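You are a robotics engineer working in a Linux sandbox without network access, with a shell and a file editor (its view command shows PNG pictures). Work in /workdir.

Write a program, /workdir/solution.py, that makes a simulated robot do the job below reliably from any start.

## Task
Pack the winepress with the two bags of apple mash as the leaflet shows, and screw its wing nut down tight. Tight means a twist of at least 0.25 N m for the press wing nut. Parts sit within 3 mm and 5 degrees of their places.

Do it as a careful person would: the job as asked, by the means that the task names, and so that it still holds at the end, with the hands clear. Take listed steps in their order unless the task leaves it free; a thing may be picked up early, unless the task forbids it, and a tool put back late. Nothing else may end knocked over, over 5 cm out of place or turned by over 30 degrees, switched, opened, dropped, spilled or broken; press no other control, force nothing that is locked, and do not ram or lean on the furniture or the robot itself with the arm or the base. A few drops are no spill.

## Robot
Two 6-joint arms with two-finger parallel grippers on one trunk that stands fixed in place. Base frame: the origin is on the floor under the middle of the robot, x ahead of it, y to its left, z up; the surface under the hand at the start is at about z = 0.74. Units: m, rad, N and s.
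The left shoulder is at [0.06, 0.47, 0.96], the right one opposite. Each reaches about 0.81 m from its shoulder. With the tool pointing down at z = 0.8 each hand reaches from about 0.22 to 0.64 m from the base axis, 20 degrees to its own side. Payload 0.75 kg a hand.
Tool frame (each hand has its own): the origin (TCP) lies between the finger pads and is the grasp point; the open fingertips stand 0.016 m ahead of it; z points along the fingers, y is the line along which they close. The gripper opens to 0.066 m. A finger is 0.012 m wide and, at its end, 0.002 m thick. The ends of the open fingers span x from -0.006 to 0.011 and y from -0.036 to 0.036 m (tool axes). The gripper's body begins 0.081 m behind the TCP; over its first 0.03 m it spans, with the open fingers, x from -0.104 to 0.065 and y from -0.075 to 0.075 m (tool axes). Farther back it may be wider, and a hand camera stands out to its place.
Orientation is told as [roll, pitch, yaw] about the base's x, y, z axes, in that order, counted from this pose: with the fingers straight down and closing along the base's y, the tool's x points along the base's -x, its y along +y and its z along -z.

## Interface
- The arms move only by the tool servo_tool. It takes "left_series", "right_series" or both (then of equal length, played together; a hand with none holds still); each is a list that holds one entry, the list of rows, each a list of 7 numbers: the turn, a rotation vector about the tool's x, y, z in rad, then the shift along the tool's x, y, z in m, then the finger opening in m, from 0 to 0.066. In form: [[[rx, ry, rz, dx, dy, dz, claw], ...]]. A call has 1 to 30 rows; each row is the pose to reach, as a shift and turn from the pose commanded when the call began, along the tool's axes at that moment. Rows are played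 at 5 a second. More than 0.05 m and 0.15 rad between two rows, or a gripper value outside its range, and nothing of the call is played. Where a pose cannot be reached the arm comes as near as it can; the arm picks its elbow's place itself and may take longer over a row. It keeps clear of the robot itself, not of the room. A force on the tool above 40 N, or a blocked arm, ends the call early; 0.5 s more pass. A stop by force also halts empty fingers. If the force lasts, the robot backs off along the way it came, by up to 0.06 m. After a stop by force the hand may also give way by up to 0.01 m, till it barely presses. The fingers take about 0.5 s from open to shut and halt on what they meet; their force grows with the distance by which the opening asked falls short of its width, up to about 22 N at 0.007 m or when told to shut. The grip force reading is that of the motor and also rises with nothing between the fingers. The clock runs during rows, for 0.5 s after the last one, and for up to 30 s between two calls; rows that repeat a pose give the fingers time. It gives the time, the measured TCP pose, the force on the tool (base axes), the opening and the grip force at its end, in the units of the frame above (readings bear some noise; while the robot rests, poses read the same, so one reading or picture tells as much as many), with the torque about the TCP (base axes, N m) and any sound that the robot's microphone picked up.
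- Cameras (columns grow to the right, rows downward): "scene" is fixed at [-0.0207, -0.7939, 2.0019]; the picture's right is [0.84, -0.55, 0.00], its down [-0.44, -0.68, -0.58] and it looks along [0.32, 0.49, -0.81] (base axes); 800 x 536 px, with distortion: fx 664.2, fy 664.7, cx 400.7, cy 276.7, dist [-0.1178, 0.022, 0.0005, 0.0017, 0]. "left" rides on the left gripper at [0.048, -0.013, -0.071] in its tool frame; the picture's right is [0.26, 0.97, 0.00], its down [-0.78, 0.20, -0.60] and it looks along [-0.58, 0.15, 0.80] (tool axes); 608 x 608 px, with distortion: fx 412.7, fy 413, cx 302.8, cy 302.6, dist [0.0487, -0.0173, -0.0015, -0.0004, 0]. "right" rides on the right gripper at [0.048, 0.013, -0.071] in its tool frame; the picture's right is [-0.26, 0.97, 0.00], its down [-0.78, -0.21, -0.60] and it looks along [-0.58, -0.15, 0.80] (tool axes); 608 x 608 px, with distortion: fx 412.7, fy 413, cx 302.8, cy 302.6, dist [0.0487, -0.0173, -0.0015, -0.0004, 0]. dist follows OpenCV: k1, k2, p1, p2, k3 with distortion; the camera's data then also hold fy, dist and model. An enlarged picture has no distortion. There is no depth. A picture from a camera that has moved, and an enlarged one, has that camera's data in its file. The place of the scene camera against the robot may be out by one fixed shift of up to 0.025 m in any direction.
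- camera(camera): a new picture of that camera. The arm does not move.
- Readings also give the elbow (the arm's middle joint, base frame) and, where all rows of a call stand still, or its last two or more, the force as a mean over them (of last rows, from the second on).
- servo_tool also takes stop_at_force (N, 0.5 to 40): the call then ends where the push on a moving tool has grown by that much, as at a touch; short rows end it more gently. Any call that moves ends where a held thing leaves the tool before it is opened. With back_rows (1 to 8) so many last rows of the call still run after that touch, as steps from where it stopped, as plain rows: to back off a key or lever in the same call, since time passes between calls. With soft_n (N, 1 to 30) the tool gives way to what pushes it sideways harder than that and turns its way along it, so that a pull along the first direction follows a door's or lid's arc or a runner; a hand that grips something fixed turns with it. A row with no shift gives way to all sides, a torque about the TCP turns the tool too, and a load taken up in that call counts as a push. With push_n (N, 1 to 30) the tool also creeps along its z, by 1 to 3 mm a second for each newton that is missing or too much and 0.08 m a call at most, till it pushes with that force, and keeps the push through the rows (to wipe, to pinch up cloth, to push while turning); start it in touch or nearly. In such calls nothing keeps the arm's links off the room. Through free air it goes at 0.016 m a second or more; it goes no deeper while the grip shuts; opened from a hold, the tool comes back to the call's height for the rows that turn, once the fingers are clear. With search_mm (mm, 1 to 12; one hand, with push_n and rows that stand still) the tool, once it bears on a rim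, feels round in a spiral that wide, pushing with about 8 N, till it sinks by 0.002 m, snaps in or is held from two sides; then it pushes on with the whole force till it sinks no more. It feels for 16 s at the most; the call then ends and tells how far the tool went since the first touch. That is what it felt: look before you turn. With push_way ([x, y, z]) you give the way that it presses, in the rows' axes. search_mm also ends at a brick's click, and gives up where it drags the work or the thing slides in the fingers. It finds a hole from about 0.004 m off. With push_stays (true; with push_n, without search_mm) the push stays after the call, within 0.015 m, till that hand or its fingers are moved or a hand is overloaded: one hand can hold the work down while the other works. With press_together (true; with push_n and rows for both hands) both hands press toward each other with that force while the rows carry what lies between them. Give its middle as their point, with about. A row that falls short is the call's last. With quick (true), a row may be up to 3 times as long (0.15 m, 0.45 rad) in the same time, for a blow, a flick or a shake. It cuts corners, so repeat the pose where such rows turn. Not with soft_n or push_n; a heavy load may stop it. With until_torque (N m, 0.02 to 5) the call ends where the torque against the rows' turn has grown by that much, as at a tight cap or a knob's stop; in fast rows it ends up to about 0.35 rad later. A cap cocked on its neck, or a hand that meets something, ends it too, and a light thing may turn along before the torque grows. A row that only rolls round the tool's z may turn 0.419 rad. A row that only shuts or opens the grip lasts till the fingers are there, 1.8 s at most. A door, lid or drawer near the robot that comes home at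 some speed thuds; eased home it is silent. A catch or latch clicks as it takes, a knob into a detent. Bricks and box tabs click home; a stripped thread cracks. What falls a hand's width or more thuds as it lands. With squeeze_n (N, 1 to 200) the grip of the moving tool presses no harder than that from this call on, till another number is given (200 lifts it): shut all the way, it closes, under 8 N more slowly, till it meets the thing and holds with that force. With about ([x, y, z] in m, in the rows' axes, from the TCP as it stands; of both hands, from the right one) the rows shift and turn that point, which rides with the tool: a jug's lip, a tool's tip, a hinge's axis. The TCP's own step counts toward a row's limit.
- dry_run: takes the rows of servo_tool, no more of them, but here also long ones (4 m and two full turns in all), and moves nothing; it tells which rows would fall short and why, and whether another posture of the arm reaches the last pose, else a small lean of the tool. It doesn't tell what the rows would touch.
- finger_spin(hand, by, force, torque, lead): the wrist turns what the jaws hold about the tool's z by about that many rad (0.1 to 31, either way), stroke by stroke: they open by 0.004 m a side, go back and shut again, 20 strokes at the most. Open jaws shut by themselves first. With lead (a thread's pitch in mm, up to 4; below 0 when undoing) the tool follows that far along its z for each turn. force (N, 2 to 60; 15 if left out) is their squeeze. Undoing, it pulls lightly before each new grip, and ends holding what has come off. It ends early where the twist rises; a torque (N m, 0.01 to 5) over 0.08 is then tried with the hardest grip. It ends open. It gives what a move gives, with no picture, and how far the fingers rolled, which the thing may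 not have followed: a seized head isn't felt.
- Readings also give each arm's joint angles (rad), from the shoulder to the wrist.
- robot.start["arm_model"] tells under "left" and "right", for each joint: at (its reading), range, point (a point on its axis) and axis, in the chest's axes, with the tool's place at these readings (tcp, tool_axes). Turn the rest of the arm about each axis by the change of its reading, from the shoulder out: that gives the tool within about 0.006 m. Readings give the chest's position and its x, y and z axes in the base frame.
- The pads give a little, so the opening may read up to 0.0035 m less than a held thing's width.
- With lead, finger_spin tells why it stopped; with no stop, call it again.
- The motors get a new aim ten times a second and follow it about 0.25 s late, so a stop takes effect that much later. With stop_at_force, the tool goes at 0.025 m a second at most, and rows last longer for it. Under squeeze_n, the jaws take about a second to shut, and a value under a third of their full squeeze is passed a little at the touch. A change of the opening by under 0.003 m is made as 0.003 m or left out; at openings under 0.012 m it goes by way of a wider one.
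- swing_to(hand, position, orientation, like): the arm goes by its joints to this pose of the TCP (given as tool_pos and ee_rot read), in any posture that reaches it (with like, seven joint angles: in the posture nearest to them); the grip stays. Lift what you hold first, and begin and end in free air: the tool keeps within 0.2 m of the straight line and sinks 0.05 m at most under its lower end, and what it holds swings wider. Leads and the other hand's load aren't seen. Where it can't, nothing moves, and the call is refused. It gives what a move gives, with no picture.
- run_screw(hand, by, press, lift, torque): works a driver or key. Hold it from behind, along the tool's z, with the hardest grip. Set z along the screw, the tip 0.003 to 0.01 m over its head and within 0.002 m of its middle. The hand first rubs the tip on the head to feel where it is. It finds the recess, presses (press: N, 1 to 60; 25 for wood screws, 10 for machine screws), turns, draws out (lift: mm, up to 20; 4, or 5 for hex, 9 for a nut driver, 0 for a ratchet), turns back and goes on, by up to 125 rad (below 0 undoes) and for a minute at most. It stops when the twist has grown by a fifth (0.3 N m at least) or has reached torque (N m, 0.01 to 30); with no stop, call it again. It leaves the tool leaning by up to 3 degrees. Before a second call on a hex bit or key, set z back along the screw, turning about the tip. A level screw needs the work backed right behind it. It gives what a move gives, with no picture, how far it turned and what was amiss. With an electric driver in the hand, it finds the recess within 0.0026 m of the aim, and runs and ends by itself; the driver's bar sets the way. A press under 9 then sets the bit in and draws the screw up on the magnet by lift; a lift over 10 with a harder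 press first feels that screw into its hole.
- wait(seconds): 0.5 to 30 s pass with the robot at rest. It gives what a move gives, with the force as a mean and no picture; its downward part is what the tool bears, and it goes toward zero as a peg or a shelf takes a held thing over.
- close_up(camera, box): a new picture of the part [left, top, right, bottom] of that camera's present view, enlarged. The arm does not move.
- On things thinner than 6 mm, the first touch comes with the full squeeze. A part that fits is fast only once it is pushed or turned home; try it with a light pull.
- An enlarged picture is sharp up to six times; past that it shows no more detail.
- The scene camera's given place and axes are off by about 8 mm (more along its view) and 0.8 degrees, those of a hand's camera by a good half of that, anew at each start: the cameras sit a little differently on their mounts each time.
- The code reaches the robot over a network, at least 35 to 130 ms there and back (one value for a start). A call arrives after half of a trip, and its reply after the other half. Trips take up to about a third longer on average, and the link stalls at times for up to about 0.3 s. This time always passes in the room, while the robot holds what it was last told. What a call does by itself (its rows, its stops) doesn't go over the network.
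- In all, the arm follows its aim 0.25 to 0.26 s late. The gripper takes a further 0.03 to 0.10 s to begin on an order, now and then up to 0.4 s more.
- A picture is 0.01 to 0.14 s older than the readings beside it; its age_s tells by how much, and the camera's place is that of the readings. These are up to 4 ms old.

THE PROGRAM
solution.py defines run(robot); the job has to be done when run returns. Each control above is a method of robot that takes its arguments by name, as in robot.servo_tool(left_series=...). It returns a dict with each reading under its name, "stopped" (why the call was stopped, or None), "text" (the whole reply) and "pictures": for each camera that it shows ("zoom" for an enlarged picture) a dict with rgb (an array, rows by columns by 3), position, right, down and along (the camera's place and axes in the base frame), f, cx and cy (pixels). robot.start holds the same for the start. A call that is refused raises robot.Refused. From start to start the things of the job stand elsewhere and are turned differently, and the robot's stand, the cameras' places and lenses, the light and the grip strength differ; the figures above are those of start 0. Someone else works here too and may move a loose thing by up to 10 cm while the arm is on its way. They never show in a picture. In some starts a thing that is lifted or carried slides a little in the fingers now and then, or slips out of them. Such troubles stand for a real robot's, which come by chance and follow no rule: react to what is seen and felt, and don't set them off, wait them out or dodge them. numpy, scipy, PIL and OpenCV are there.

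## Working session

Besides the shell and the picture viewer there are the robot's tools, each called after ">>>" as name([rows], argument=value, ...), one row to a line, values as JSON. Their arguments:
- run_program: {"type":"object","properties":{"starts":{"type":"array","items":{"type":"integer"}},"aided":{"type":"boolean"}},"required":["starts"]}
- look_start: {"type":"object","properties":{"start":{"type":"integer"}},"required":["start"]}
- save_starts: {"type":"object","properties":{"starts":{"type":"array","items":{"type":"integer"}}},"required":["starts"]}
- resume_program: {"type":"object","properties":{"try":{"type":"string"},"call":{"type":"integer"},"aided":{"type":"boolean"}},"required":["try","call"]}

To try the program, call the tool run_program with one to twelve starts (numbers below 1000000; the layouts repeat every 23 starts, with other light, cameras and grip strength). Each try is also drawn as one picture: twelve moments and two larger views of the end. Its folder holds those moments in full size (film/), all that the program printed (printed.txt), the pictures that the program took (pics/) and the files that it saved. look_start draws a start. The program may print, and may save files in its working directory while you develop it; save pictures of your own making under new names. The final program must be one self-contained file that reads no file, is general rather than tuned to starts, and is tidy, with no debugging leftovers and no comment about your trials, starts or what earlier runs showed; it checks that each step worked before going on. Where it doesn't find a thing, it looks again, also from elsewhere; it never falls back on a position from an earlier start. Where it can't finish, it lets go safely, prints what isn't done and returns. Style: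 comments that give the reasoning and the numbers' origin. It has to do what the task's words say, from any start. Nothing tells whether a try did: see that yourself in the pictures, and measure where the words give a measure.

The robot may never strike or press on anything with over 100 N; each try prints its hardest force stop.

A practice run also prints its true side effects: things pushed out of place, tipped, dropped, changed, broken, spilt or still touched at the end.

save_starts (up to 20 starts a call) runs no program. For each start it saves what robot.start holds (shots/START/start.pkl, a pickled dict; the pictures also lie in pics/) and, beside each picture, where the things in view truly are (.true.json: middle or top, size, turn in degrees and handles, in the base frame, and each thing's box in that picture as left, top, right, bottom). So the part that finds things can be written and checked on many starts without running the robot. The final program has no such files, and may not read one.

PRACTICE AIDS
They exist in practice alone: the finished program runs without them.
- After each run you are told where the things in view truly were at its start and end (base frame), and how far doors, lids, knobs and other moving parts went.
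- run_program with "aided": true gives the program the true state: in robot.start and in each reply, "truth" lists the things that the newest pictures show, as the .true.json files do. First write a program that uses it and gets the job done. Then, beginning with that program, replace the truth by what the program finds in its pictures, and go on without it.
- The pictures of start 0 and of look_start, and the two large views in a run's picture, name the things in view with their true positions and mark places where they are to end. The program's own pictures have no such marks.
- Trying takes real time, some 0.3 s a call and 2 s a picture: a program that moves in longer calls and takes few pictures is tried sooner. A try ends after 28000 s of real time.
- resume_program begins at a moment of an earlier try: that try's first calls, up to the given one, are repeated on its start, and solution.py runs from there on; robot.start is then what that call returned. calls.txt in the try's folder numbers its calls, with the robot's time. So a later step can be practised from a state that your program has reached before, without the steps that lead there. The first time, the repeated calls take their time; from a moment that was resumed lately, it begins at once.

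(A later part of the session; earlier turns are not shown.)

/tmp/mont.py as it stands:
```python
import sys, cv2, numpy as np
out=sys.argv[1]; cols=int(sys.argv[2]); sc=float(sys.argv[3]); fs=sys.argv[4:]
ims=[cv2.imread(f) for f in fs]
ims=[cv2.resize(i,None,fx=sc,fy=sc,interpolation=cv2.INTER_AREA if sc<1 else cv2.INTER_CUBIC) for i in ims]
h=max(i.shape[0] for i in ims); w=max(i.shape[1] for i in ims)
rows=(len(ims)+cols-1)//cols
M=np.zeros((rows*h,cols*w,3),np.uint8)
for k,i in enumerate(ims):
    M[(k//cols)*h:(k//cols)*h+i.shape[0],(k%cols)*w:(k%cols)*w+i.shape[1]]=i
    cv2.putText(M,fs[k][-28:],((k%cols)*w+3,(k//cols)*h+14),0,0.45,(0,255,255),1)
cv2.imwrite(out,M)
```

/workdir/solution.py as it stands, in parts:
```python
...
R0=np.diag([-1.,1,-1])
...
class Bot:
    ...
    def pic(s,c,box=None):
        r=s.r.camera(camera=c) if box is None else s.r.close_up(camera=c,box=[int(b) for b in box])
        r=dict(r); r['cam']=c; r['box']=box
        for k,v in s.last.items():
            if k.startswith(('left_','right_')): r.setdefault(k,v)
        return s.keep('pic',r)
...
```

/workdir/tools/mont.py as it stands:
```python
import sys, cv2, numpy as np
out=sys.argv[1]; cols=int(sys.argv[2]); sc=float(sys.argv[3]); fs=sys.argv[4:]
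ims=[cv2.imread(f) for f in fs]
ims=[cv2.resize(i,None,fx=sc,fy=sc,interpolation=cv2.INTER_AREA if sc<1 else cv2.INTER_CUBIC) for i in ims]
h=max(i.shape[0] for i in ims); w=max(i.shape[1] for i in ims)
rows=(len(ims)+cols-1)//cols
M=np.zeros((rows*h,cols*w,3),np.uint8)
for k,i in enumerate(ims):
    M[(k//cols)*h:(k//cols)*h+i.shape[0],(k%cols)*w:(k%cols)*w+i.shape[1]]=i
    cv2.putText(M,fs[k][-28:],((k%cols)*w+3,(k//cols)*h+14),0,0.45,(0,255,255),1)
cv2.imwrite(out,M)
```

View /workdir/v/a.png

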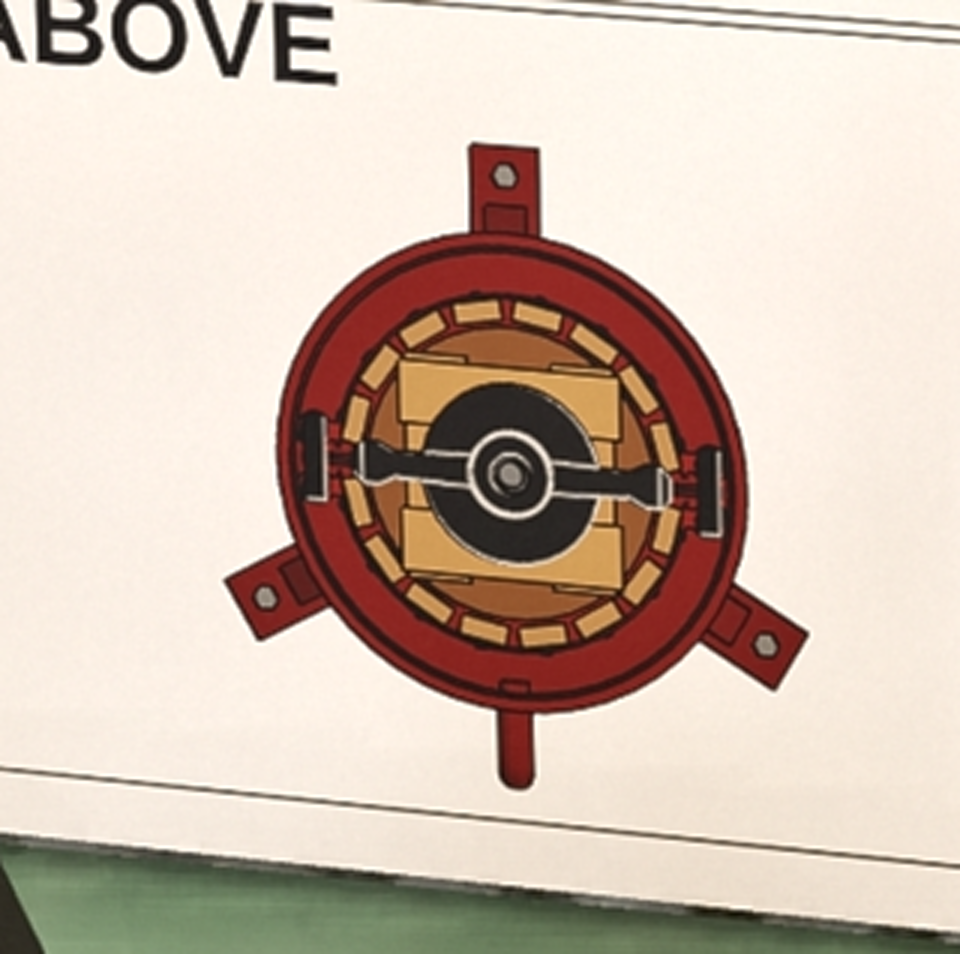

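```bash
mkdir -p /workdir/src; cd /workdir
cat > src/10_math.py <<'E'
import time

import cv2
import numpy as np
from scipy import ndimage
from scipy.spatial.transform import Rotation

MM = 1e-3
DEG = np.pi / 180
TABLE = 0.74                        # height of the work top, from the task sheet
UP = np.array([0.0, 0.0, 1.0])


# ---------------------------------------------------------------- poses (4 x 4 matrices)

def turn(vector):
    return cv2.Rodrigues(np.asarray(vector, float))[0]


def turn_of(rot):
    return Rotation.from_matrix(rot).as_rotvec()


def pose(at=(0, 0, 0), rot=None):
    out = np.eye(4)
    out[:3, 3] = at
    if rot is not None:
        out[:3, :3] = rot
    return out


def flat(x=0.0, y=0.0, z=0.0, yaw=0.0):
    return pose((x, y, z), turn((0, 0, yaw)))


def inv(t):
    return pose(-t[:3, :3].T @ t[:3, 3], t[:3, :3].T)


def apply(t, points):
    return np.asarray(points) @ t[:3, :3].T + t[:3, 3]


def step(six):
    """The pose for a shift (first three numbers) and a rotation vector (last three)."""
    return pose(six[:3], turn(six[3:]))


def step_of(t):
    return np.r_[t[:3, 3], turn_of(t[:3, :3])]


def shifted(t, by):
    return pose(t[:3, 3] + by, t[:3, :3])


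def yaw_of(t):
    return np.arctan2(t[1, 0] - t[0, 1], t[0, 0] + t[1, 1])


def wrap(angle, period=2 * np.pi):
    return (angle + period / 2) % period - period / 2


def norm(v):
    return np.linalg.norm(v, axis=-1)


def unit(v):
    return v / np.maximum(norm(v), 1e-12)[..., None]


def square(axes):
    """The rotation nearest to three rounded axes."""
    u, _, v = np.linalg.svd(np.array(axes, float).T)
    return u @ v
E
cat > src/20_solid.py <<'E'


# ---------------------------------------------------------------- solids

GREEN, RED, WOOD, BROWN, CLOTH, BLACK, OTHER = range(7)


class Shape:
    """A union of convex pieces. A piece is (colour, rings): polygons in mm with equally many
    corners, joined one to the next and closed at both ends."""

    def __init__(self, pieces):
        corners, edges, sides, planes, owner, self.pieces = [], [], [], [], [], []
        for index, (_, rings) in enumerate(pieces):
            rings = np.array(rings, float) * MM
            count, size = rings.shape[:2]
            ids = np.arange(count * size).reshape(count, size)
            points = rings.reshape(-1, 3)
            faces = [list(ids[0])[::-1], list(ids[-1])]
            faces += [[ids[r, k], ids[r, (k + 1) % size], ids[r + 1, (k + 1) % size], ids[r + 1, k]]
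                      for r in range(count - 1) for k in range(size)]
            first, base, own, shared = sum(map(len, planes)), sum(map(len, corners)), [], {}
            for number, face in enumerate(faces):
                middle = points[face].mean(0)
                spokes = points[face] - middle
                normal = unit(np.cross(spokes, np.roll(spokes, -1, 0)).sum(0))
                normal = normal if normal @ (middle - points.mean(0)) > 0 else -normal
                own.append([*normal, normal @ middle])
                for a, b in zip(face, face[1:] + face[:1]):
                    shared.setdefault((min(a, b), max(a, b)), []).append(first + number)
            edges += [(base + a, base + b) for a, b in shared]
            sides += list(shared.values())
            owner += [index] * len(shared)
            corners.append(points)
            planes.append(np.array(own))
            self.pieces.append(points)
        self.colour = np.array([colour for colour, _ in pieces])
        self.corners, self.planes = np.vstack(corners), np.vstack(planes)
        self.edges, self.sides, self.owner = np.array(edges), np.array(sides), np.array(owner)
        self.middles = np.array([(p.min(0) + p.max(0)) / 2 for p in corners])
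        self.radii = np.array([norm(p - m).max() for p, m in zip(corners, self.middles)])
        self.middle = (self.corners.min(0) + self.corners.max(0)) / 2
        self.radius = norm(self.corners - self.middle).max()
        self.piece_planes = planes

    def cast(self, origin, rays):
        """Distance, piece and face normal at which each unit ray first meets the shape."""
        depth, piece = np.full(len(rays), np.inf), np.zeros(len(rays), int)
        normal = np.zeros((len(rays), 3))
        to = self.middles - origin
        near = (rays @ to.T) ** 2 > (to ** 2).sum(1) - self.radii ** 2
        for index in np.flatnonzero(near.any(0)):
            which, planes = np.flatnonzero(near[:, index]), self.piece_planes[index]
            slope = rays[which] @ planes[:, :3].T
            reach = (planes[:, 3] - planes[:, :3] @ origin) / np.where(slope == 0, 1e-12, slope)
            enter = np.where(slope < 0, reach, -np.inf)
            leave = np.where(slope >= 0, reach, np.inf).min(1)
            face, first = enter.argmax(1), enter.max(1)
            hit = (first < leave) & (first > 0) & (first < depth[which])
            which = which[hit]
            depth[which], piece[which], normal[which] = first[hit], index, planes[face[hit], :3]
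        return depth, piece, normal


def prism(outline, low, high):
    return [[(x, y, z) for x, y in outline] for z in (low, high)]


def box(x0, x1, y0, y1, z0, z1):
    return prism([(x0, y0), (x1, y0), (x1, y1), (x0, y1)], z0, z1)


def arc(radius, start, end, count):
    return [(radius * np.cos(a), radius * np.sin(a)) for a in np.linspace(start, end, count)]


def lathe(profile, count, x=0.0, y=0.0):
    """A round piece about an upright axis; profile lists (radius, height)."""
    return [[(x + u, y + v, z) for u, v in arc(r, 0, 2 * np.pi, count + 1)[:-1]] for r, z in profile]


def hoop(inner, outer, low, high, start, end, count):
    cuts = np.linspace(start, end, count + 1)
    return [prism(arc(outer, a, b, 2) + arc(inner, b, a, 2), low, high)
            for a, b in zip(cuts, cuts[1:])]


def turned(rings, vector):
    return np.array(rings, float) @ turn(vector).T


def segment(radius, cut, count):
    """The part of a circle beyond the line x = cut."""
    half = np.arccos(cut / radius)
    return arc(radius, -half, half, count)
E
cat > src/40_fit.py <<'E'


# ---------------------------------------------------------------- fitting models to pictures

class Node:
    """A pose that pictures can correct. `guess` and `spread` (three shifts in m and three turns
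    in rad, in its own axes) say what is known beforehand; without a spread it is held fixed."""

    def __init__(self, at, spread=None):
        self.expect(at, spread)

    def expect(self, at, spread=None):
        self.pose, self.guess, self.cov = at.copy(), at.copy(), np.zeros((6, 6))
        self.spread = None if spread is None else np.array(spread, float)


class Body(Node):
    """A shape at a pose. `rough` is how far the real surface departs from the model; a body
    without it only hides what lies behind it."""

    def __init__(self, shape, at, spread=None, rough=None):
        super().__init__(at, spread)
        self.shape, self.rough = shape, rough


def trace(bodies, origin, rays):
    """What each ray meets first: distance, body (-1: the table or the room), piece, colour, normal."""
    with np.errstate(divide="ignore"):
        depth = np.where(rays[:, 2] < -0.02, (TABLE - origin[2]) / rays[:, 2], 9.0)
    body, piece = np.full(len(rays), -1), np.zeros(len(rays), int)
    colour, normal = np.where(depth < 9, GREEN, OTHER), np.tile(UP, (len(rays), 1))
    for index, b in enumerate(bodies):
        to = apply(b.pose, b.shape.middle) - origin
        near = np.flatnonzero((rays @ to) ** 2 > to @ to - b.shape.radius ** 2)
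        if len(near):
            d, p, n = b.shape.cast(apply(inv(b.pose), origin), rays[near] @ b.pose[:3, :3])
            hit = d < depth[near]
            near = near[hit]
            depth[near], body[near], piece[near] = d[hit], index, p[hit]
            colour[near], normal[near] = b.shape.colour[p[hit]], n[hit] @ b.pose[:3, :3].T
    return depth, body, piece, colour, normal


class Lines:
    """Short search lines across the edges of the bodies that one view should show, each with
    the best few places at which the picture has such an edge."""

    def __init__(self, view, bodies, reach, spacing=7.0):
        self.view, self.bodies = view, bodies
        found = [self.sample(i, b, spacing) for i, b in enumerate(bodies) if b.rough]
        self.body, self.edge, self.share, self.point, self.pixel, self.normal, self.range, piece = (
            np.concatenate(column) for column in zip(*found))
        origin = view.camera.pose[:3, 3]
        a, b = (trace(bodies, origin, view.rays(self.pixel + side * self.normal)) for side in (-1.2, 1.2))
        # An edge shows if its own piece lies on one side of it, nothing hides the other side,
        # and the two sides differ in colour, slope or distance.
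        slack = 1.5 * MM + 6 * self.range / view.focal
        own = [(s[1] == self.body) & (s[2] == piece) & (abs(s[0] - self.range) < 2 * slack) for s in (a, b)]
        free = np.minimum(a[0], b[0]) > self.range - slack
        differ = (a[3] != b[3]) | ((a[4] * b[4]).sum(1) < 0.85) | (abs(a[0] - b[0]) > 2 * slack)
        keep = (own[0] | own[1]) & free & differ
        for name in ("body", "edge", "share", "point", "pixel", "normal", "range"):
            setattr(self, name, getattr(self, name)[keep])
        self.colours = np.c_[a[3], b[3]][keep]
        rough = np.array([body.rough or 0 for body in bodies])
        self.noise = np.hypot(0.6, rough[self.body] * view.focal / self.range)
        self.offset, self.score = self.search(int(reach))

    def sample(self, index, body, spacing):
        shape, view = body.shape, self.view
        to_camera = inv(view.camera.pose) @ body.pose
        eye = inv(to_camera)[:3, 3]
        front = (shape.planes[:, :3] @ eye > shape.planes[:, 3])[shape.sides]
        crease = np.prod(shape.planes[shape.sides, :3], axis=1).sum(1) < 0.85
        ends = apply(to_camera, shape.corners)[shape.edges]
        edge = np.flatnonzero(((front[:, 0] != front[:, 1]) | (front.all(1) & crease))
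                              & (ends[:, :, 2].min(1) > 0.02))
        span = np.diff(view.flatten(ends[edge]), axis=1)[:, 0]
        count = np.minimum(np.floor(norm(span) / spacing + 0.7), 150).astype(int)
        which = np.repeat(np.arange(len(edge)), count)
        share = (np.arange(len(which)) - (np.cumsum(count) - count)[which] + 0.5) / count[which]
        edge, tips = edge[which], shape.corners[shape.edges[edge[which]]]
        point = tips[:, 0] + share[:, None] * (tips[:, 1] - tips[:, 0])
        seen = apply(to_camera, point)
        pixel = view.flatten(seen)
        columns = (np.full(len(edge), index), edge, share, point, pixel,
                   unit(span[which, ::-1] * (1, -1)), norm(seen), shape.owner[edge])
        return [column[view.inside(pixel, 5)] for column in columns]

    def search(self, reach, keep=4):
        if not len(self.pixel):
            return np.zeros((0, keep)), np.zeros((0, keep))
        along = np.arange(-reach - 4, reach + 5)
        grid = (self.pixel[:, None] + along[:, None] * self.normal[:, None]).astype(np.float32)
        aside = (1.5 * self.normal[:, None, ::-1] * (1, -1)).astype(np.float32)
        rgb = sum(cv2.remap(self.view.rgb, grid + k * aside, None, cv2.INTER_LINEAR,
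                            borderMode=cv2.BORDER_REPLICATE) for k in (-1, 0, 1)) / 3
        chance = colour_chances(rgb * self.view.balance)
        rows = np.arange(len(rgb))
        a, b = (chance[rows, :, self.colours[:, k]] for k in (0, 1))
        # Behind a body there may be anything, so the table's side need only differ from the body.
        loose = np.isin(self.colours, (GREEN, OTHER))
        a, b = (np.where(loose[:, k, None], np.maximum(x, 0.5 * (1 - y)), x)
                for k, x, y in ((0, a, b), (1, b, a)))
        before, after = (ndimage.uniform_filter1d(x, 2, axis=1) for x in (a, b))
        fits = np.sqrt(np.maximum(before[:, 2:-6] * after[:, 7:-1], 0))
        slope = norm(rgb[:, 2:] - rgb[:, :-2])
        left, mid, right = slope[:, 2:-4], slope[:, 3:-3], slope[:, 4:-2]
        contrast = mid / (rgb[:, 4:-4].mean(2) + 40)
        score = contrast ** 2 / (contrast ** 2 + 0.15 ** 2) * (fits + 0.02)
        score *= (mid >= left) & (mid > right)
        score *= np.where(self.colours[:, :1] == self.colours[:, 1:], 0.5, 1.0)
        offset = along[4:-4] + 0.5 * (right - left) / np.maximum(2 * mid - left - right, 1e-6)
        best = np.argsort(-score, axis=1)[:, :keep]
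        return offset[rows[:, None], best], score[rows[:, None], best]

    def measure(self, blur):
        """Per line: the miss in pixels, its weight, and its slopes against camera and body."""
        view = self.view
        frames = np.array([inv(view.camera.pose) @ b.pose for b in self.bodies])[self.body]
        seen = np.einsum("nij,nj->ni", frames[:, :3, :3], self.point) + frames[:, :3, 3]
        now = ((view.flatten(seen) - self.pixel) * self.normal).sum(1)
        width = np.hypot(blur, 1.5 * self.noise)
        miss = self.offset - now[:, None]
        chance = self.score * np.exp(-0.5 * (miss / width[:, None]) ** 2)
        total = chance.sum(1)
        self.match = total / (total + 0.08)
        self.miss = (chance * miss).sum(1) / (total + 1e-12)
        pull = np.c_[self.normal, -(self.normal * seen[:, :2]).sum(1) / seen[:, 2]] * view.focal / seen[:, 2:]
        in_body = np.einsum("ni,nij->nj", pull, frames[:, :3, :3])
        # Neighbouring lines share their errors, so about six of them count as one.
        weight = self.match / (6 * (self.noise ** 2 + 0.25 * blur ** 2))
        return (self.miss, weight, np.c_[-pull, np.cross(pull, seen)],
                np.c_[in_body, np.cross(self.point, in_body)])


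def fit(views, bodies, reaches=(12, 5)):
    """Correct the free cameras and bodies together so that the models' edges lie on the pictures'.
    Each round searches `reach` pixels to both sides and narrows its choice step by step."""
    nodes = [n for n in dict.fromkeys([v.camera for v in views] + bodies) if n.spread is not None]
    slot = {n: slice(6 * k, 6 * k + 6) for k, n in enumerate(nodes)}
    for reach in reaches:
        every = [Lines(v, bodies + v.hiders, reach * v.gain) for v in views]
        for blur in np.geomspace(reach / 2, max(reach / 8, 0.6), 6):
            hessian, gradient = np.zeros((6 * len(nodes),) * 2), np.zeros(6 * len(nodes))
            for lines in every:
                miss, weight, by_camera, by_body = lines.measure(blur * lines.view.gain)
                slopes = np.zeros((len(miss), 6 * len(nodes)))
                if lines.view.camera in slot:
                    slopes[:, slot[lines.view.camera]] = by_camera
                for index, body in enumerate(lines.bodies):
                    if body in slot:
                        slopes[lines.body == index, slot[body]] = by_body[lines.body == index]
                hessian += slopes.T @ (slopes * weight[:, None])
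                gradient += slopes.T @ (weight * miss)
            for n in nodes:
                n.information = hessian[slot[n], slot[n]].copy()
                hessian[slot[n], slot[n]] += np.diag(n.spread ** -2)
                gradient[slot[n]] += step_of(inv(n.pose) @ n.guess) * n.spread ** -2
            cov = np.linalg.inv(hessian)
            for n in nodes:
                n.pose, n.cov = n.pose @ step(cov[slot[n]] @ gradient), cov[slot[n], slot[n]]
    for lines in every:
        lines.measure(0.8 * lines.view.gain)
    return every


def support(every, body):
    """How many lines should show the body, and the share of them that found their edge."""
    match = np.concatenate([lines.match[lines.body == lines.bodies.index(body)]
                            for lines in every if body in lines.bodies])
    return len(match), (match > 0.5).mean() if len(match) else 0.0
E
cat > src/35_view.py <<'E'


# ---------------------------------------------------------------- pictures

def colour_features(rgb):
    logs = np.log(rgb + 8.0)
    return np.stack([logs[..., 0] - logs[..., 1], logs[..., 1] - logs[..., 2],
                     logs.mean(-1)], -1).astype(np.float32)


def colour_chances(rgb):
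    """For each pixel the chance of each colour class, from a few Gaussians a class."""
    features = colour_features(rgb).reshape(-1, 3)
    density = np.full((len(features), OTHER + 1), 1e-3, np.float32)
    for colour, mean, spread in PALETTE:
        z = (features - np.float32(mean)) / np.float32(spread)
        density[:, colour] += np.exp(-0.5 * (z * z).sum(1))
    return (density / density.sum(1, keepdims=True)).reshape(*rgb.shape[:-1], OTHER + 1)


class View:
    """One picture, freed of lens distortion, and the camera that took it."""

    def __init__(self, picture, camera, balance=1.0):
        self.focal, self.centre = picture["f"], np.array([picture["cx"], picture["cy"]])
        self.camera, self.balance, self.hiders, self.gain = camera, balance, [], 1.0
        rgb = np.asarray(picture["rgb"], np.uint8)
        self.size = np.array(rgb.shape[1::-1])
        if picture.get("dist") is not None:
            lens, plain = (np.array([[self.focal, 0, self.centre[0]], [0, fy, self.centre[1]], [0, 0, 1]])
                           for fy in (picture.get("fy", self.focal), self.focal))
            maps = cv2.initUndistortRectifyMap(lens, np.array(picture["dist"], float), None, plain,
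                                               tuple(self.size), cv2.CV_32FC1)
            rgb = cv2.remap(rgb, *maps, cv2.INTER_CUBIC, borderMode=cv2.BORDER_REPLICATE)
        self.rgb = cv2.GaussianBlur(rgb.astype(np.float32), (0, 0), 0.7)

    def flatten(self, seen):
        return seen[..., :2] / np.maximum(seen[..., 2:], 1e-3) * self.focal + self.centre

    def project(self, points):
        return self.flatten(apply(inv(self.camera.pose), points))

    def rays(self, pixels):
        plane = (np.asarray(pixels, float) - self.centre) / self.focal
        return unit(np.c_[plane, np.ones(len(plane))]) @ self.camera.pose[:3, :3].T

    def inside(self, pixels, margin=0):
        return ((pixels >= margin) & (pixels <= self.size - 1 - margin)).all(-1)


def stated_pose(picture):
    return pose(picture["position"], square([picture[k] for k in ("right", "down", "along")]))
E
cat > dev/shapes_p.py <<'E'
PALETTE=[(GREEN,(-.2,.25,4.7),(.12,.15,.8)),(RED,(1.5,.1,3.8),(.5,.25,.7)),(RED,(.8,.05,4.7),(.25,.1,.4)),(WOOD,(.28,.55,4.8),(.15,.2,.6)),(BROWN,(.45,.7,4.4),(.15,.2,.6)),
 (CLOTH,(.08,.23,5.1),(.07,.12,.45)),(BLACK,(.04,0,3.5),(.12,.12,.7))]
PAR=dict(
 press=dict(R=91,Ri=87,rim=80,floor=68,bot=64,pR=56,pr=53,ph=76,pc=73,ribL=82,ribW=3.5,ribH=84,sr=7,top=250,f0=95,f1=125,fw=13,ft=4,bx=113,bh=8,lw=8,l0=94,l1=104,u0=62,u1=72),
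 basket=dict(ri=57.5,ro=64.5,w=9.8,a0=13,rb=66.3,b0=12,b1=24,b2=70,b3=82,be=2.5,sx=9,sy=75.5,sr=7,s0=66,s1=86),
 board=dict(R=55,cut=2,t=14,c0=19,c1=37,cl=37,nr=9),
 nut=dict(R=32.5,e=4,hr=14.5,hz=12,top=34,wr=5.5,wz=25,br=8,bx=53),
 pin=dict(w=16,t=4,h=20,ch=3,py=9,pr=2.5,pl=24),
 bag=dict(R=53,cut=9,R0=51,cut0=10,R1=51,cut1=10,h=68,z0=6,z1=62),
 block=dict(l=42.5,w=12,h=22),
 holder=dict(l=50,w=26,h=30))
class NS:
    def __init__(s,d): s.__dict__.update(d)
def mk(kind,d=None):
    p=NS(d or PAR[kind])
    if kind=='press':
        P=[(RED,lathe([(p.Ri+1,p.bot+.5),(p.Ri+1,p.floor)],24)),(RED,lathe([(p.pR,p.floor),(p.pR,p.pc),(p.pr,p.ph)],40)),
           (RED,[[(-p.ribW,y,p.floor),(p.ribW,y,p.floor),(0,y,p.ribH)] for y in (-p.ribL,p.ribL)]),
           (BLACK,lathe([(p.sr,p.ph),(p.sr,p.top-2),(p.sr-2,p.top)],16))]
        P+=[(RED,r) for r in hoop(p.Ri,p.R,p.bot,p.rim,0,2*np.pi,48)]
        for a in (0,120*DEG,-120*DEG):
            P+=[(RED,turned(box(p.f0,p.f1,-p.fw,p.fw,0,p.ft),(0,0,a))),
                (RED,turned([box(p.l0,p.l1,-p.lw,p.lw,p.ft,0)[0],box(p.u0,p.u1,-p.lw,p.lw,p.bot,0)[0]],(0,0,a)))]
    if kind=='basket':
        P=[(WOOD,turned(box(p.ri,p.ro,-p.w,p.w,0,90),(0,0,a*DEG))) for a in np.linspace(p.a0-90,90-p.a0,8)]
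        e=(90-p.be)*DEG
        for lo,hi in ((p.b0,p.b1),(p.b2,p.b3)): P+=[(RED,r) for r in hoop(p.rb-1.2,p.rb,lo,hi,-e,e,16)]
        P+=[(RED,lathe([(p.sr,p.s0),(p.sr,p.s1)],16,p.sx,s*p.sy)) for s in(1,-1)]
    if kind=='board':
        P=[(BROWN,prism(segment(p.R,p.cut,19),0,p.t)),(BROWN,box(p.c0,p.c1,-p.cl,p.cl,p.t,30))]
    if kind=='nut':
        P=[(BLACK,lathe([(p.R,0),(p.R,p.e),(p.hr,p.hz)],32)),(BLACK,lathe([(p.hr,p.hz),(p.hr,p.top)],24))]
        for s in (1,-1):
            P+=[(BLACK,turned(lathe([(p.wr,10),(p.wr,p.bx-5)],12),(0,s*np.pi/2,0))+(0,0,p.wz)),
                (BLACK,turned(lathe([(p.wr,p.bx-6),(p.br,p.bx),(p.br*.85,p.bx+5),(3.5,61)],12),(0,s*np.pi/2,0))+(0,0,p.wz))]
    if kind=='pin':
        o=[(-p.w,0),(p.w,0),(p.w,p.h-p.ch),(p.w-p.ch,p.h),(p.ch-p.w,p.h),(-p.w,p.h-p.ch)]
        P=[(BLACK,[[(x,y,z) for x,z in o] for y in(-p.t,p.t)])]+[(BLACK,lathe([(p.pr,-p.pl),(p.pr,0)],12,s*p.py,0)) for s in (1,-1)]
    if kind=='bag':
        P=[(CLOTH,[[(x,y,z) for x,y in segment(r,c,15)] for r,c,z in ((p.R0,p.cut0,0),(p.R,p.cut,p.z0),(p.R,p.cut,p.z1),(p.R1,p.cut1,p.h))])]
    if kind in('block','holder'): P=[(WOOD,box(-p.l,p.l,-p.w,p.w,0,p.h))]
    return Shape(P)
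KIND={'apple mash bag':'bag','basket half':'basket','locking pin':'pin','press board':'board','press block':'block','press wing nut':'nut','pin holder':'holder'}
SG={'bag':1,'basket':1,'board':1}
def true_pose(t):
    k=KIND[t['name']]; c=t['centre']; T=flat(c[0],c[1],t['foot_top_z'][0],t['yaw']*DEG)
    if k in SG: T=T@flat(yaw=SG[k]*np.pi/2)@flat(x=-{'bag':31,'basket':34.3,'board':28.5}[k]*MM)
    if k=='pin': T=T@flat(z=0.024,yaw=np.pi/2)
    return k,T
def draw(lines,scale=1,base=None):
    im=cv2.resize(lines.view.rgb[...,::-1].astype(np.uint8),None,fx=scale,fy=scale,interpolation=cv2.INTER_CUBIC)
    fr=np.array([b.pose for b in lines.bodies])[lines.body]
    px=lines.view.project(np.einsum('nij,nj->ni',fr[:,:3,:3],lines.point)+fr[:,:3,3])
    m=getattr(lines,'match',np.ones(len(px)))
    for p,w in zip(px,m): cv2.circle(im,tuple(int(x) for x in np.round(((p+.5)*scale-.5)*16)),16,(255,255,0) if w>.5 else (255,0,255),-1,cv2.LINE_AA,4)
    return im
def tile(ims,cols):
    h=max(i.shape[0] for i in ims); w=max(i.shape[1] for i in ims)
    M=np.zeros(((len(ims)+cols-1)//cols*h,cols*w,3),np.uint8)
    for k,i in enumerate(ims): M[k//cols*h:k//cols*h+i.shape[0],k%cols*w:k%cols*w+i.shape[1]]=i
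    return M
E
cat > dev/env.py <<'E'
import pickle,glob,json,sys,os
os.environ['OPENBLAS_NUM_THREADS']='1'
for f in ['src/10_math.py','src/20_solid.py','src/35_view.py','src/40_fit.py','dev/shapes_p.py']:
    exec(compile(open('/workdir/'+f).read(),f,'exec'))
np.set_printoptions(precision=2,suppress=True,linewidth=200)
E
cat > /tmp/t.py <<'E'
exec(open('/workdir/dev/env.py').read())
L=pickle.load(open('/workdir/runs/008_start2/log.pkl','rb'))
pics=[d for d in L if d['tag']=='pic']
S={k:mk(k) for k in PAR}
bodies=[Body(S[k],T,rough=.0004) for k,T in (true_pose(t) for t in L[0]['truth'])]
bodies.append(Body(S['press'],flat(.435,-.095,TABLE,-7*DEG),rough=.0004))
ims=[]
for d in [p for p in pics if p['cam']=='right' and p['box'] is None][5:6]+[p for p in pics if p['cam']=='right' and p['box'] is None][7:8]+[p for p in pics if p['cam']=='left'][:1]+pics[1:2]:
    p=list(d['pictures'].values())[0]
    v=View(p,Node(stated_pose(p)))
    t=time.time(); l=Lines(v,bodies,10); print(time.time()-t,len(l.pixel))
    ims.append(draw(l))
cv2.imwrite('/workdir/v/a.png',tile(ims,2))
E
python3 /tmp/t.py
```

```text
0.061514854431152344 1558
0.043183326721191406 1489
0.04070854187011719 1399
0.045590877532958984 1580
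```

View /workdir/v/a.png

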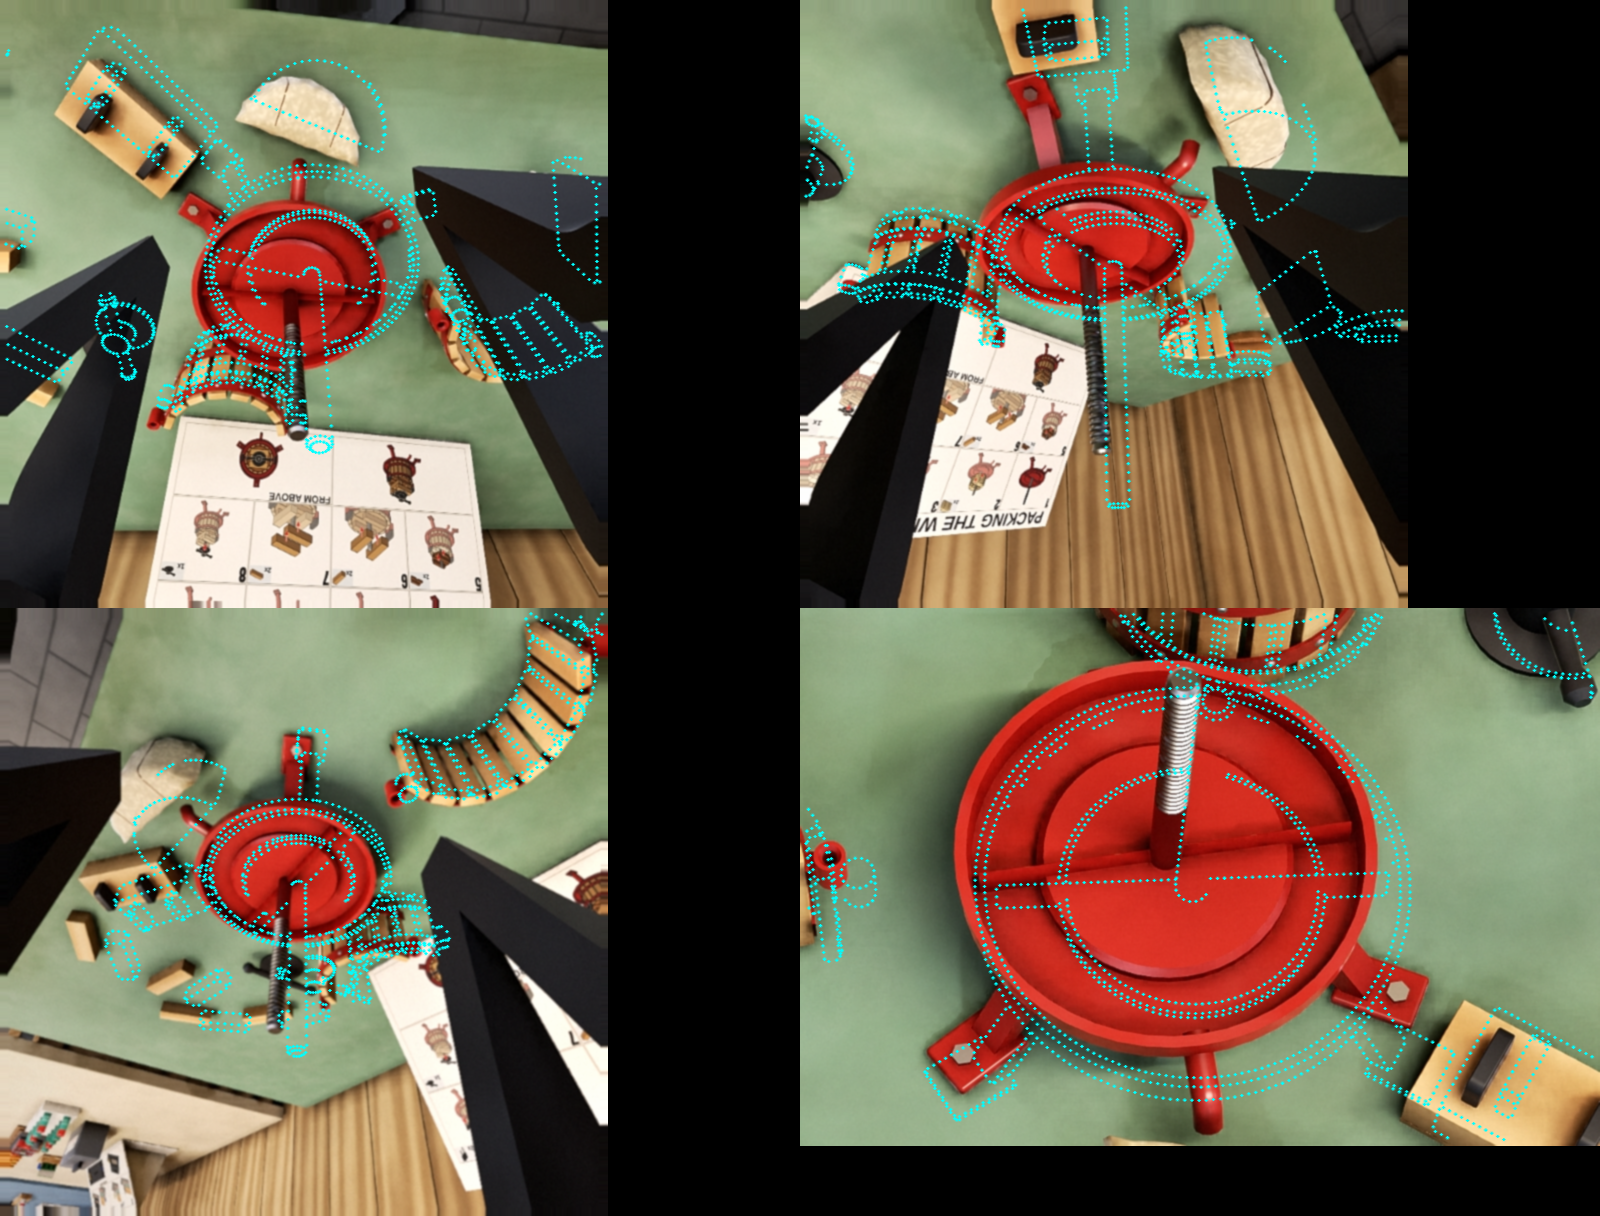

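```bash
cd /workdir; cat >> src/40_fit.py <<'E'


def align(view, bodies, angle, roll):
    """Turn the camera by up to `angle` (and `roll` about its axis) to where the colours of the
    picture best match those of the bodies: a start for fit() that needs no nearby edges."""
    stride = 6
    grid = np.stack(np.meshgrid(*(np.arange(0, n, stride) for n in view.size)), -1)
    small = cv2.blur(view.rgb, (3, 3))[::stride, ::stride]
    chance = colour_chances(small * view.balance) @ ALIKE
    if view.hiders:
        hidden = trace(view.hiders, view.camera.pose[:3, 3], view.rays(grid.reshape(-1, 2)))[1] >= 0
        chance[hidden.reshape(small.shape[:2])] = 0.4
    chance = np.pad(cv2.GaussianBlur(chance, (0, 0), 0.7), ((1, 1), (1, 1), (0, 0)), constant_values=0.4)
    for scale in (1.0, 0.3):
        rays = view.rays(grid.reshape(-1, 2))
        _, body, _, colour, _ = trace(bodies, view.camera.pose[:3, 3], rays)
        near = ndimage.binary_dilation((body >= 0).reshape(small.shape[:2]), iterations=2).ravel()
        use = np.flatnonzero(near & (colour != OTHER))
        if not len(use):
            return
        use = use[::1 + len(use) // 1200]
        local = (rays[use] @ view.camera.pose[:3, :3]).astype(np.float32)
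        tilts = np.linspace(-1, 1, 13) * angle * scale
        turns = np.stack(np.meshgrid(tilts, tilts, np.linspace(-1, 1, 5) * roll * scale), -1).reshape(-1, 3)
        cell = view.flatten(local @ Rotation.from_rotvec(turns).as_matrix().astype(np.float32)) / stride
        u, v = (np.clip(cell[..., k] + 1.5, 0, chance.shape[1 - k] - 1).astype(int) for k in (0, 1))
        best = chance[v, u, colour[use]].mean(1).argmax()
        view.camera.pose = view.camera.pose @ pose(rot=turn(turns[best]))
E
cat >> src/35_view.py <<'E'


# Pale wood, brown wood and cloth shade into one another, so each counts in part for the others.
ALIKE = np.eye(OTHER + 1, dtype=np.float32)
ALIKE[WOOD, BROWN] = ALIKE[BROWN, WOOD] = 0.7
ALIKE[WOOD, CLOTH] = ALIKE[CLOTH, WOOD] = 0.5
E
cat >> dev/shapes_p.py <<'E'
PAR['finger']=dict(zt=16,xa=-6,xb=6,t=2,zk=-35,ka=-22,kb=22,ki=3,ko=20,zb=-50,ba=-27,bb=27,bi=4,bo=23)
def mk_finger(s,d=None):
    p=NS(d or PAR['finger'])
    r=[box(p.xa,p.xb,0,p.t,p.zt,0)[0],box(p.ka,p.kb,p.ki,p.ko,p.zk,0)[0],box(p.ba,p.bb,p.bi,p.bo,p.zb,0)[0],box(-20,20,p.bi,p.bo,-74,0)[0]]
    return Shape([(BLACK,np.array(r)*(1,s,1))])
FING={s:mk_finger(s) for s in (1,-1)}
def mount(h):
    sg=1 if h=='left' else -1
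    return pose((0.048,-0.013*sg,-0.071),square([[0.26*sg,0.97,0],[-0.78,0.2*sg,-0.6],[-0.58,0.15*sg,0.8]]))
def fingers(h,cam,w):
    T=cam@inv(mount(h))
    return [Body(FING[s],T@flat(y=s*w/2)) for s in (1,-1)]
def rpy(a): return Rotation.from_euler('xyz',a).as_matrix()@np.diag([-1.,1,-1])
E
cat > /tmp/t.py <<'E'
exec(open('/workdir/dev/env.py').read())
L=pickle.load(open('/workdir/runs/008_start2/log.pkl','rb'))
pics=[d for d in L if d['tag']=='pic']
PAR['press'].update(rim=66,floor=52,bot=48,ph=60,pc=57,ribH=68,top=230)
S={k:mk(k) for k in PAR if k!='finger'}
bodies=[Body(S[k],T,rough=.0004) for k,T in (true_pose(t) for t in L[0]['truth'])]
press=Body(S['press'],flat(.435,-.092,TABLE,0*DEG),rough=.002)
ims=[]
for d in [p for p in pics if p['cam']=='right' and p['box'] is None][5:6]+[p for p in pics if p['cam']=='right' and p['box'] is None][7:8]+[p for p in pics if p['cam']=='left'][:1]+[p for p in pics if p['cam']=='left'][8:9]:
    p=list(d['pictures'].values())[0]; h=d['cam']
    v=View(p,Node(stated_pose(p),[.01]*3+[.1]*3)); v.hiders=fingers(h,v.camera.pose,.066)
    t=time.time(); align(v,bodies+[press],7*DEG,6*DEG); print(time.time()-t)
    for r in (16,10,5):
        v.hiders=fingers(h,v.camera.pose,.066)
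        l=fit([v],bodies+[press],(r,))[0]
    print(time.time()-t,step_of(inv(v.camera.guess)@v.camera.pose)/([MM]*3+[DEG]*3))
    ims.append(draw(l))
cv2.imwrite('/workdir/v/a.png',tile(ims,2))
E
python3 /tmp/t.py
```

```text
0.16102361679077148
0.3006148338317871 [-1.02 16.85 -7.8   4.39  1.95  2.19]
0.11416816711425781
0.28229379653930664 [-0.68  8.23 -8.03 -0.11  0.56  5.72]
0.08460593223571777
0.2365708351135254 [-1.06  5.28  9.21  0.1   3.72 -5.36]
0.09833502769470215
0.2442002296447754 [ 5.23  4.56  4.08  0.28  0.31 -3.67]
```

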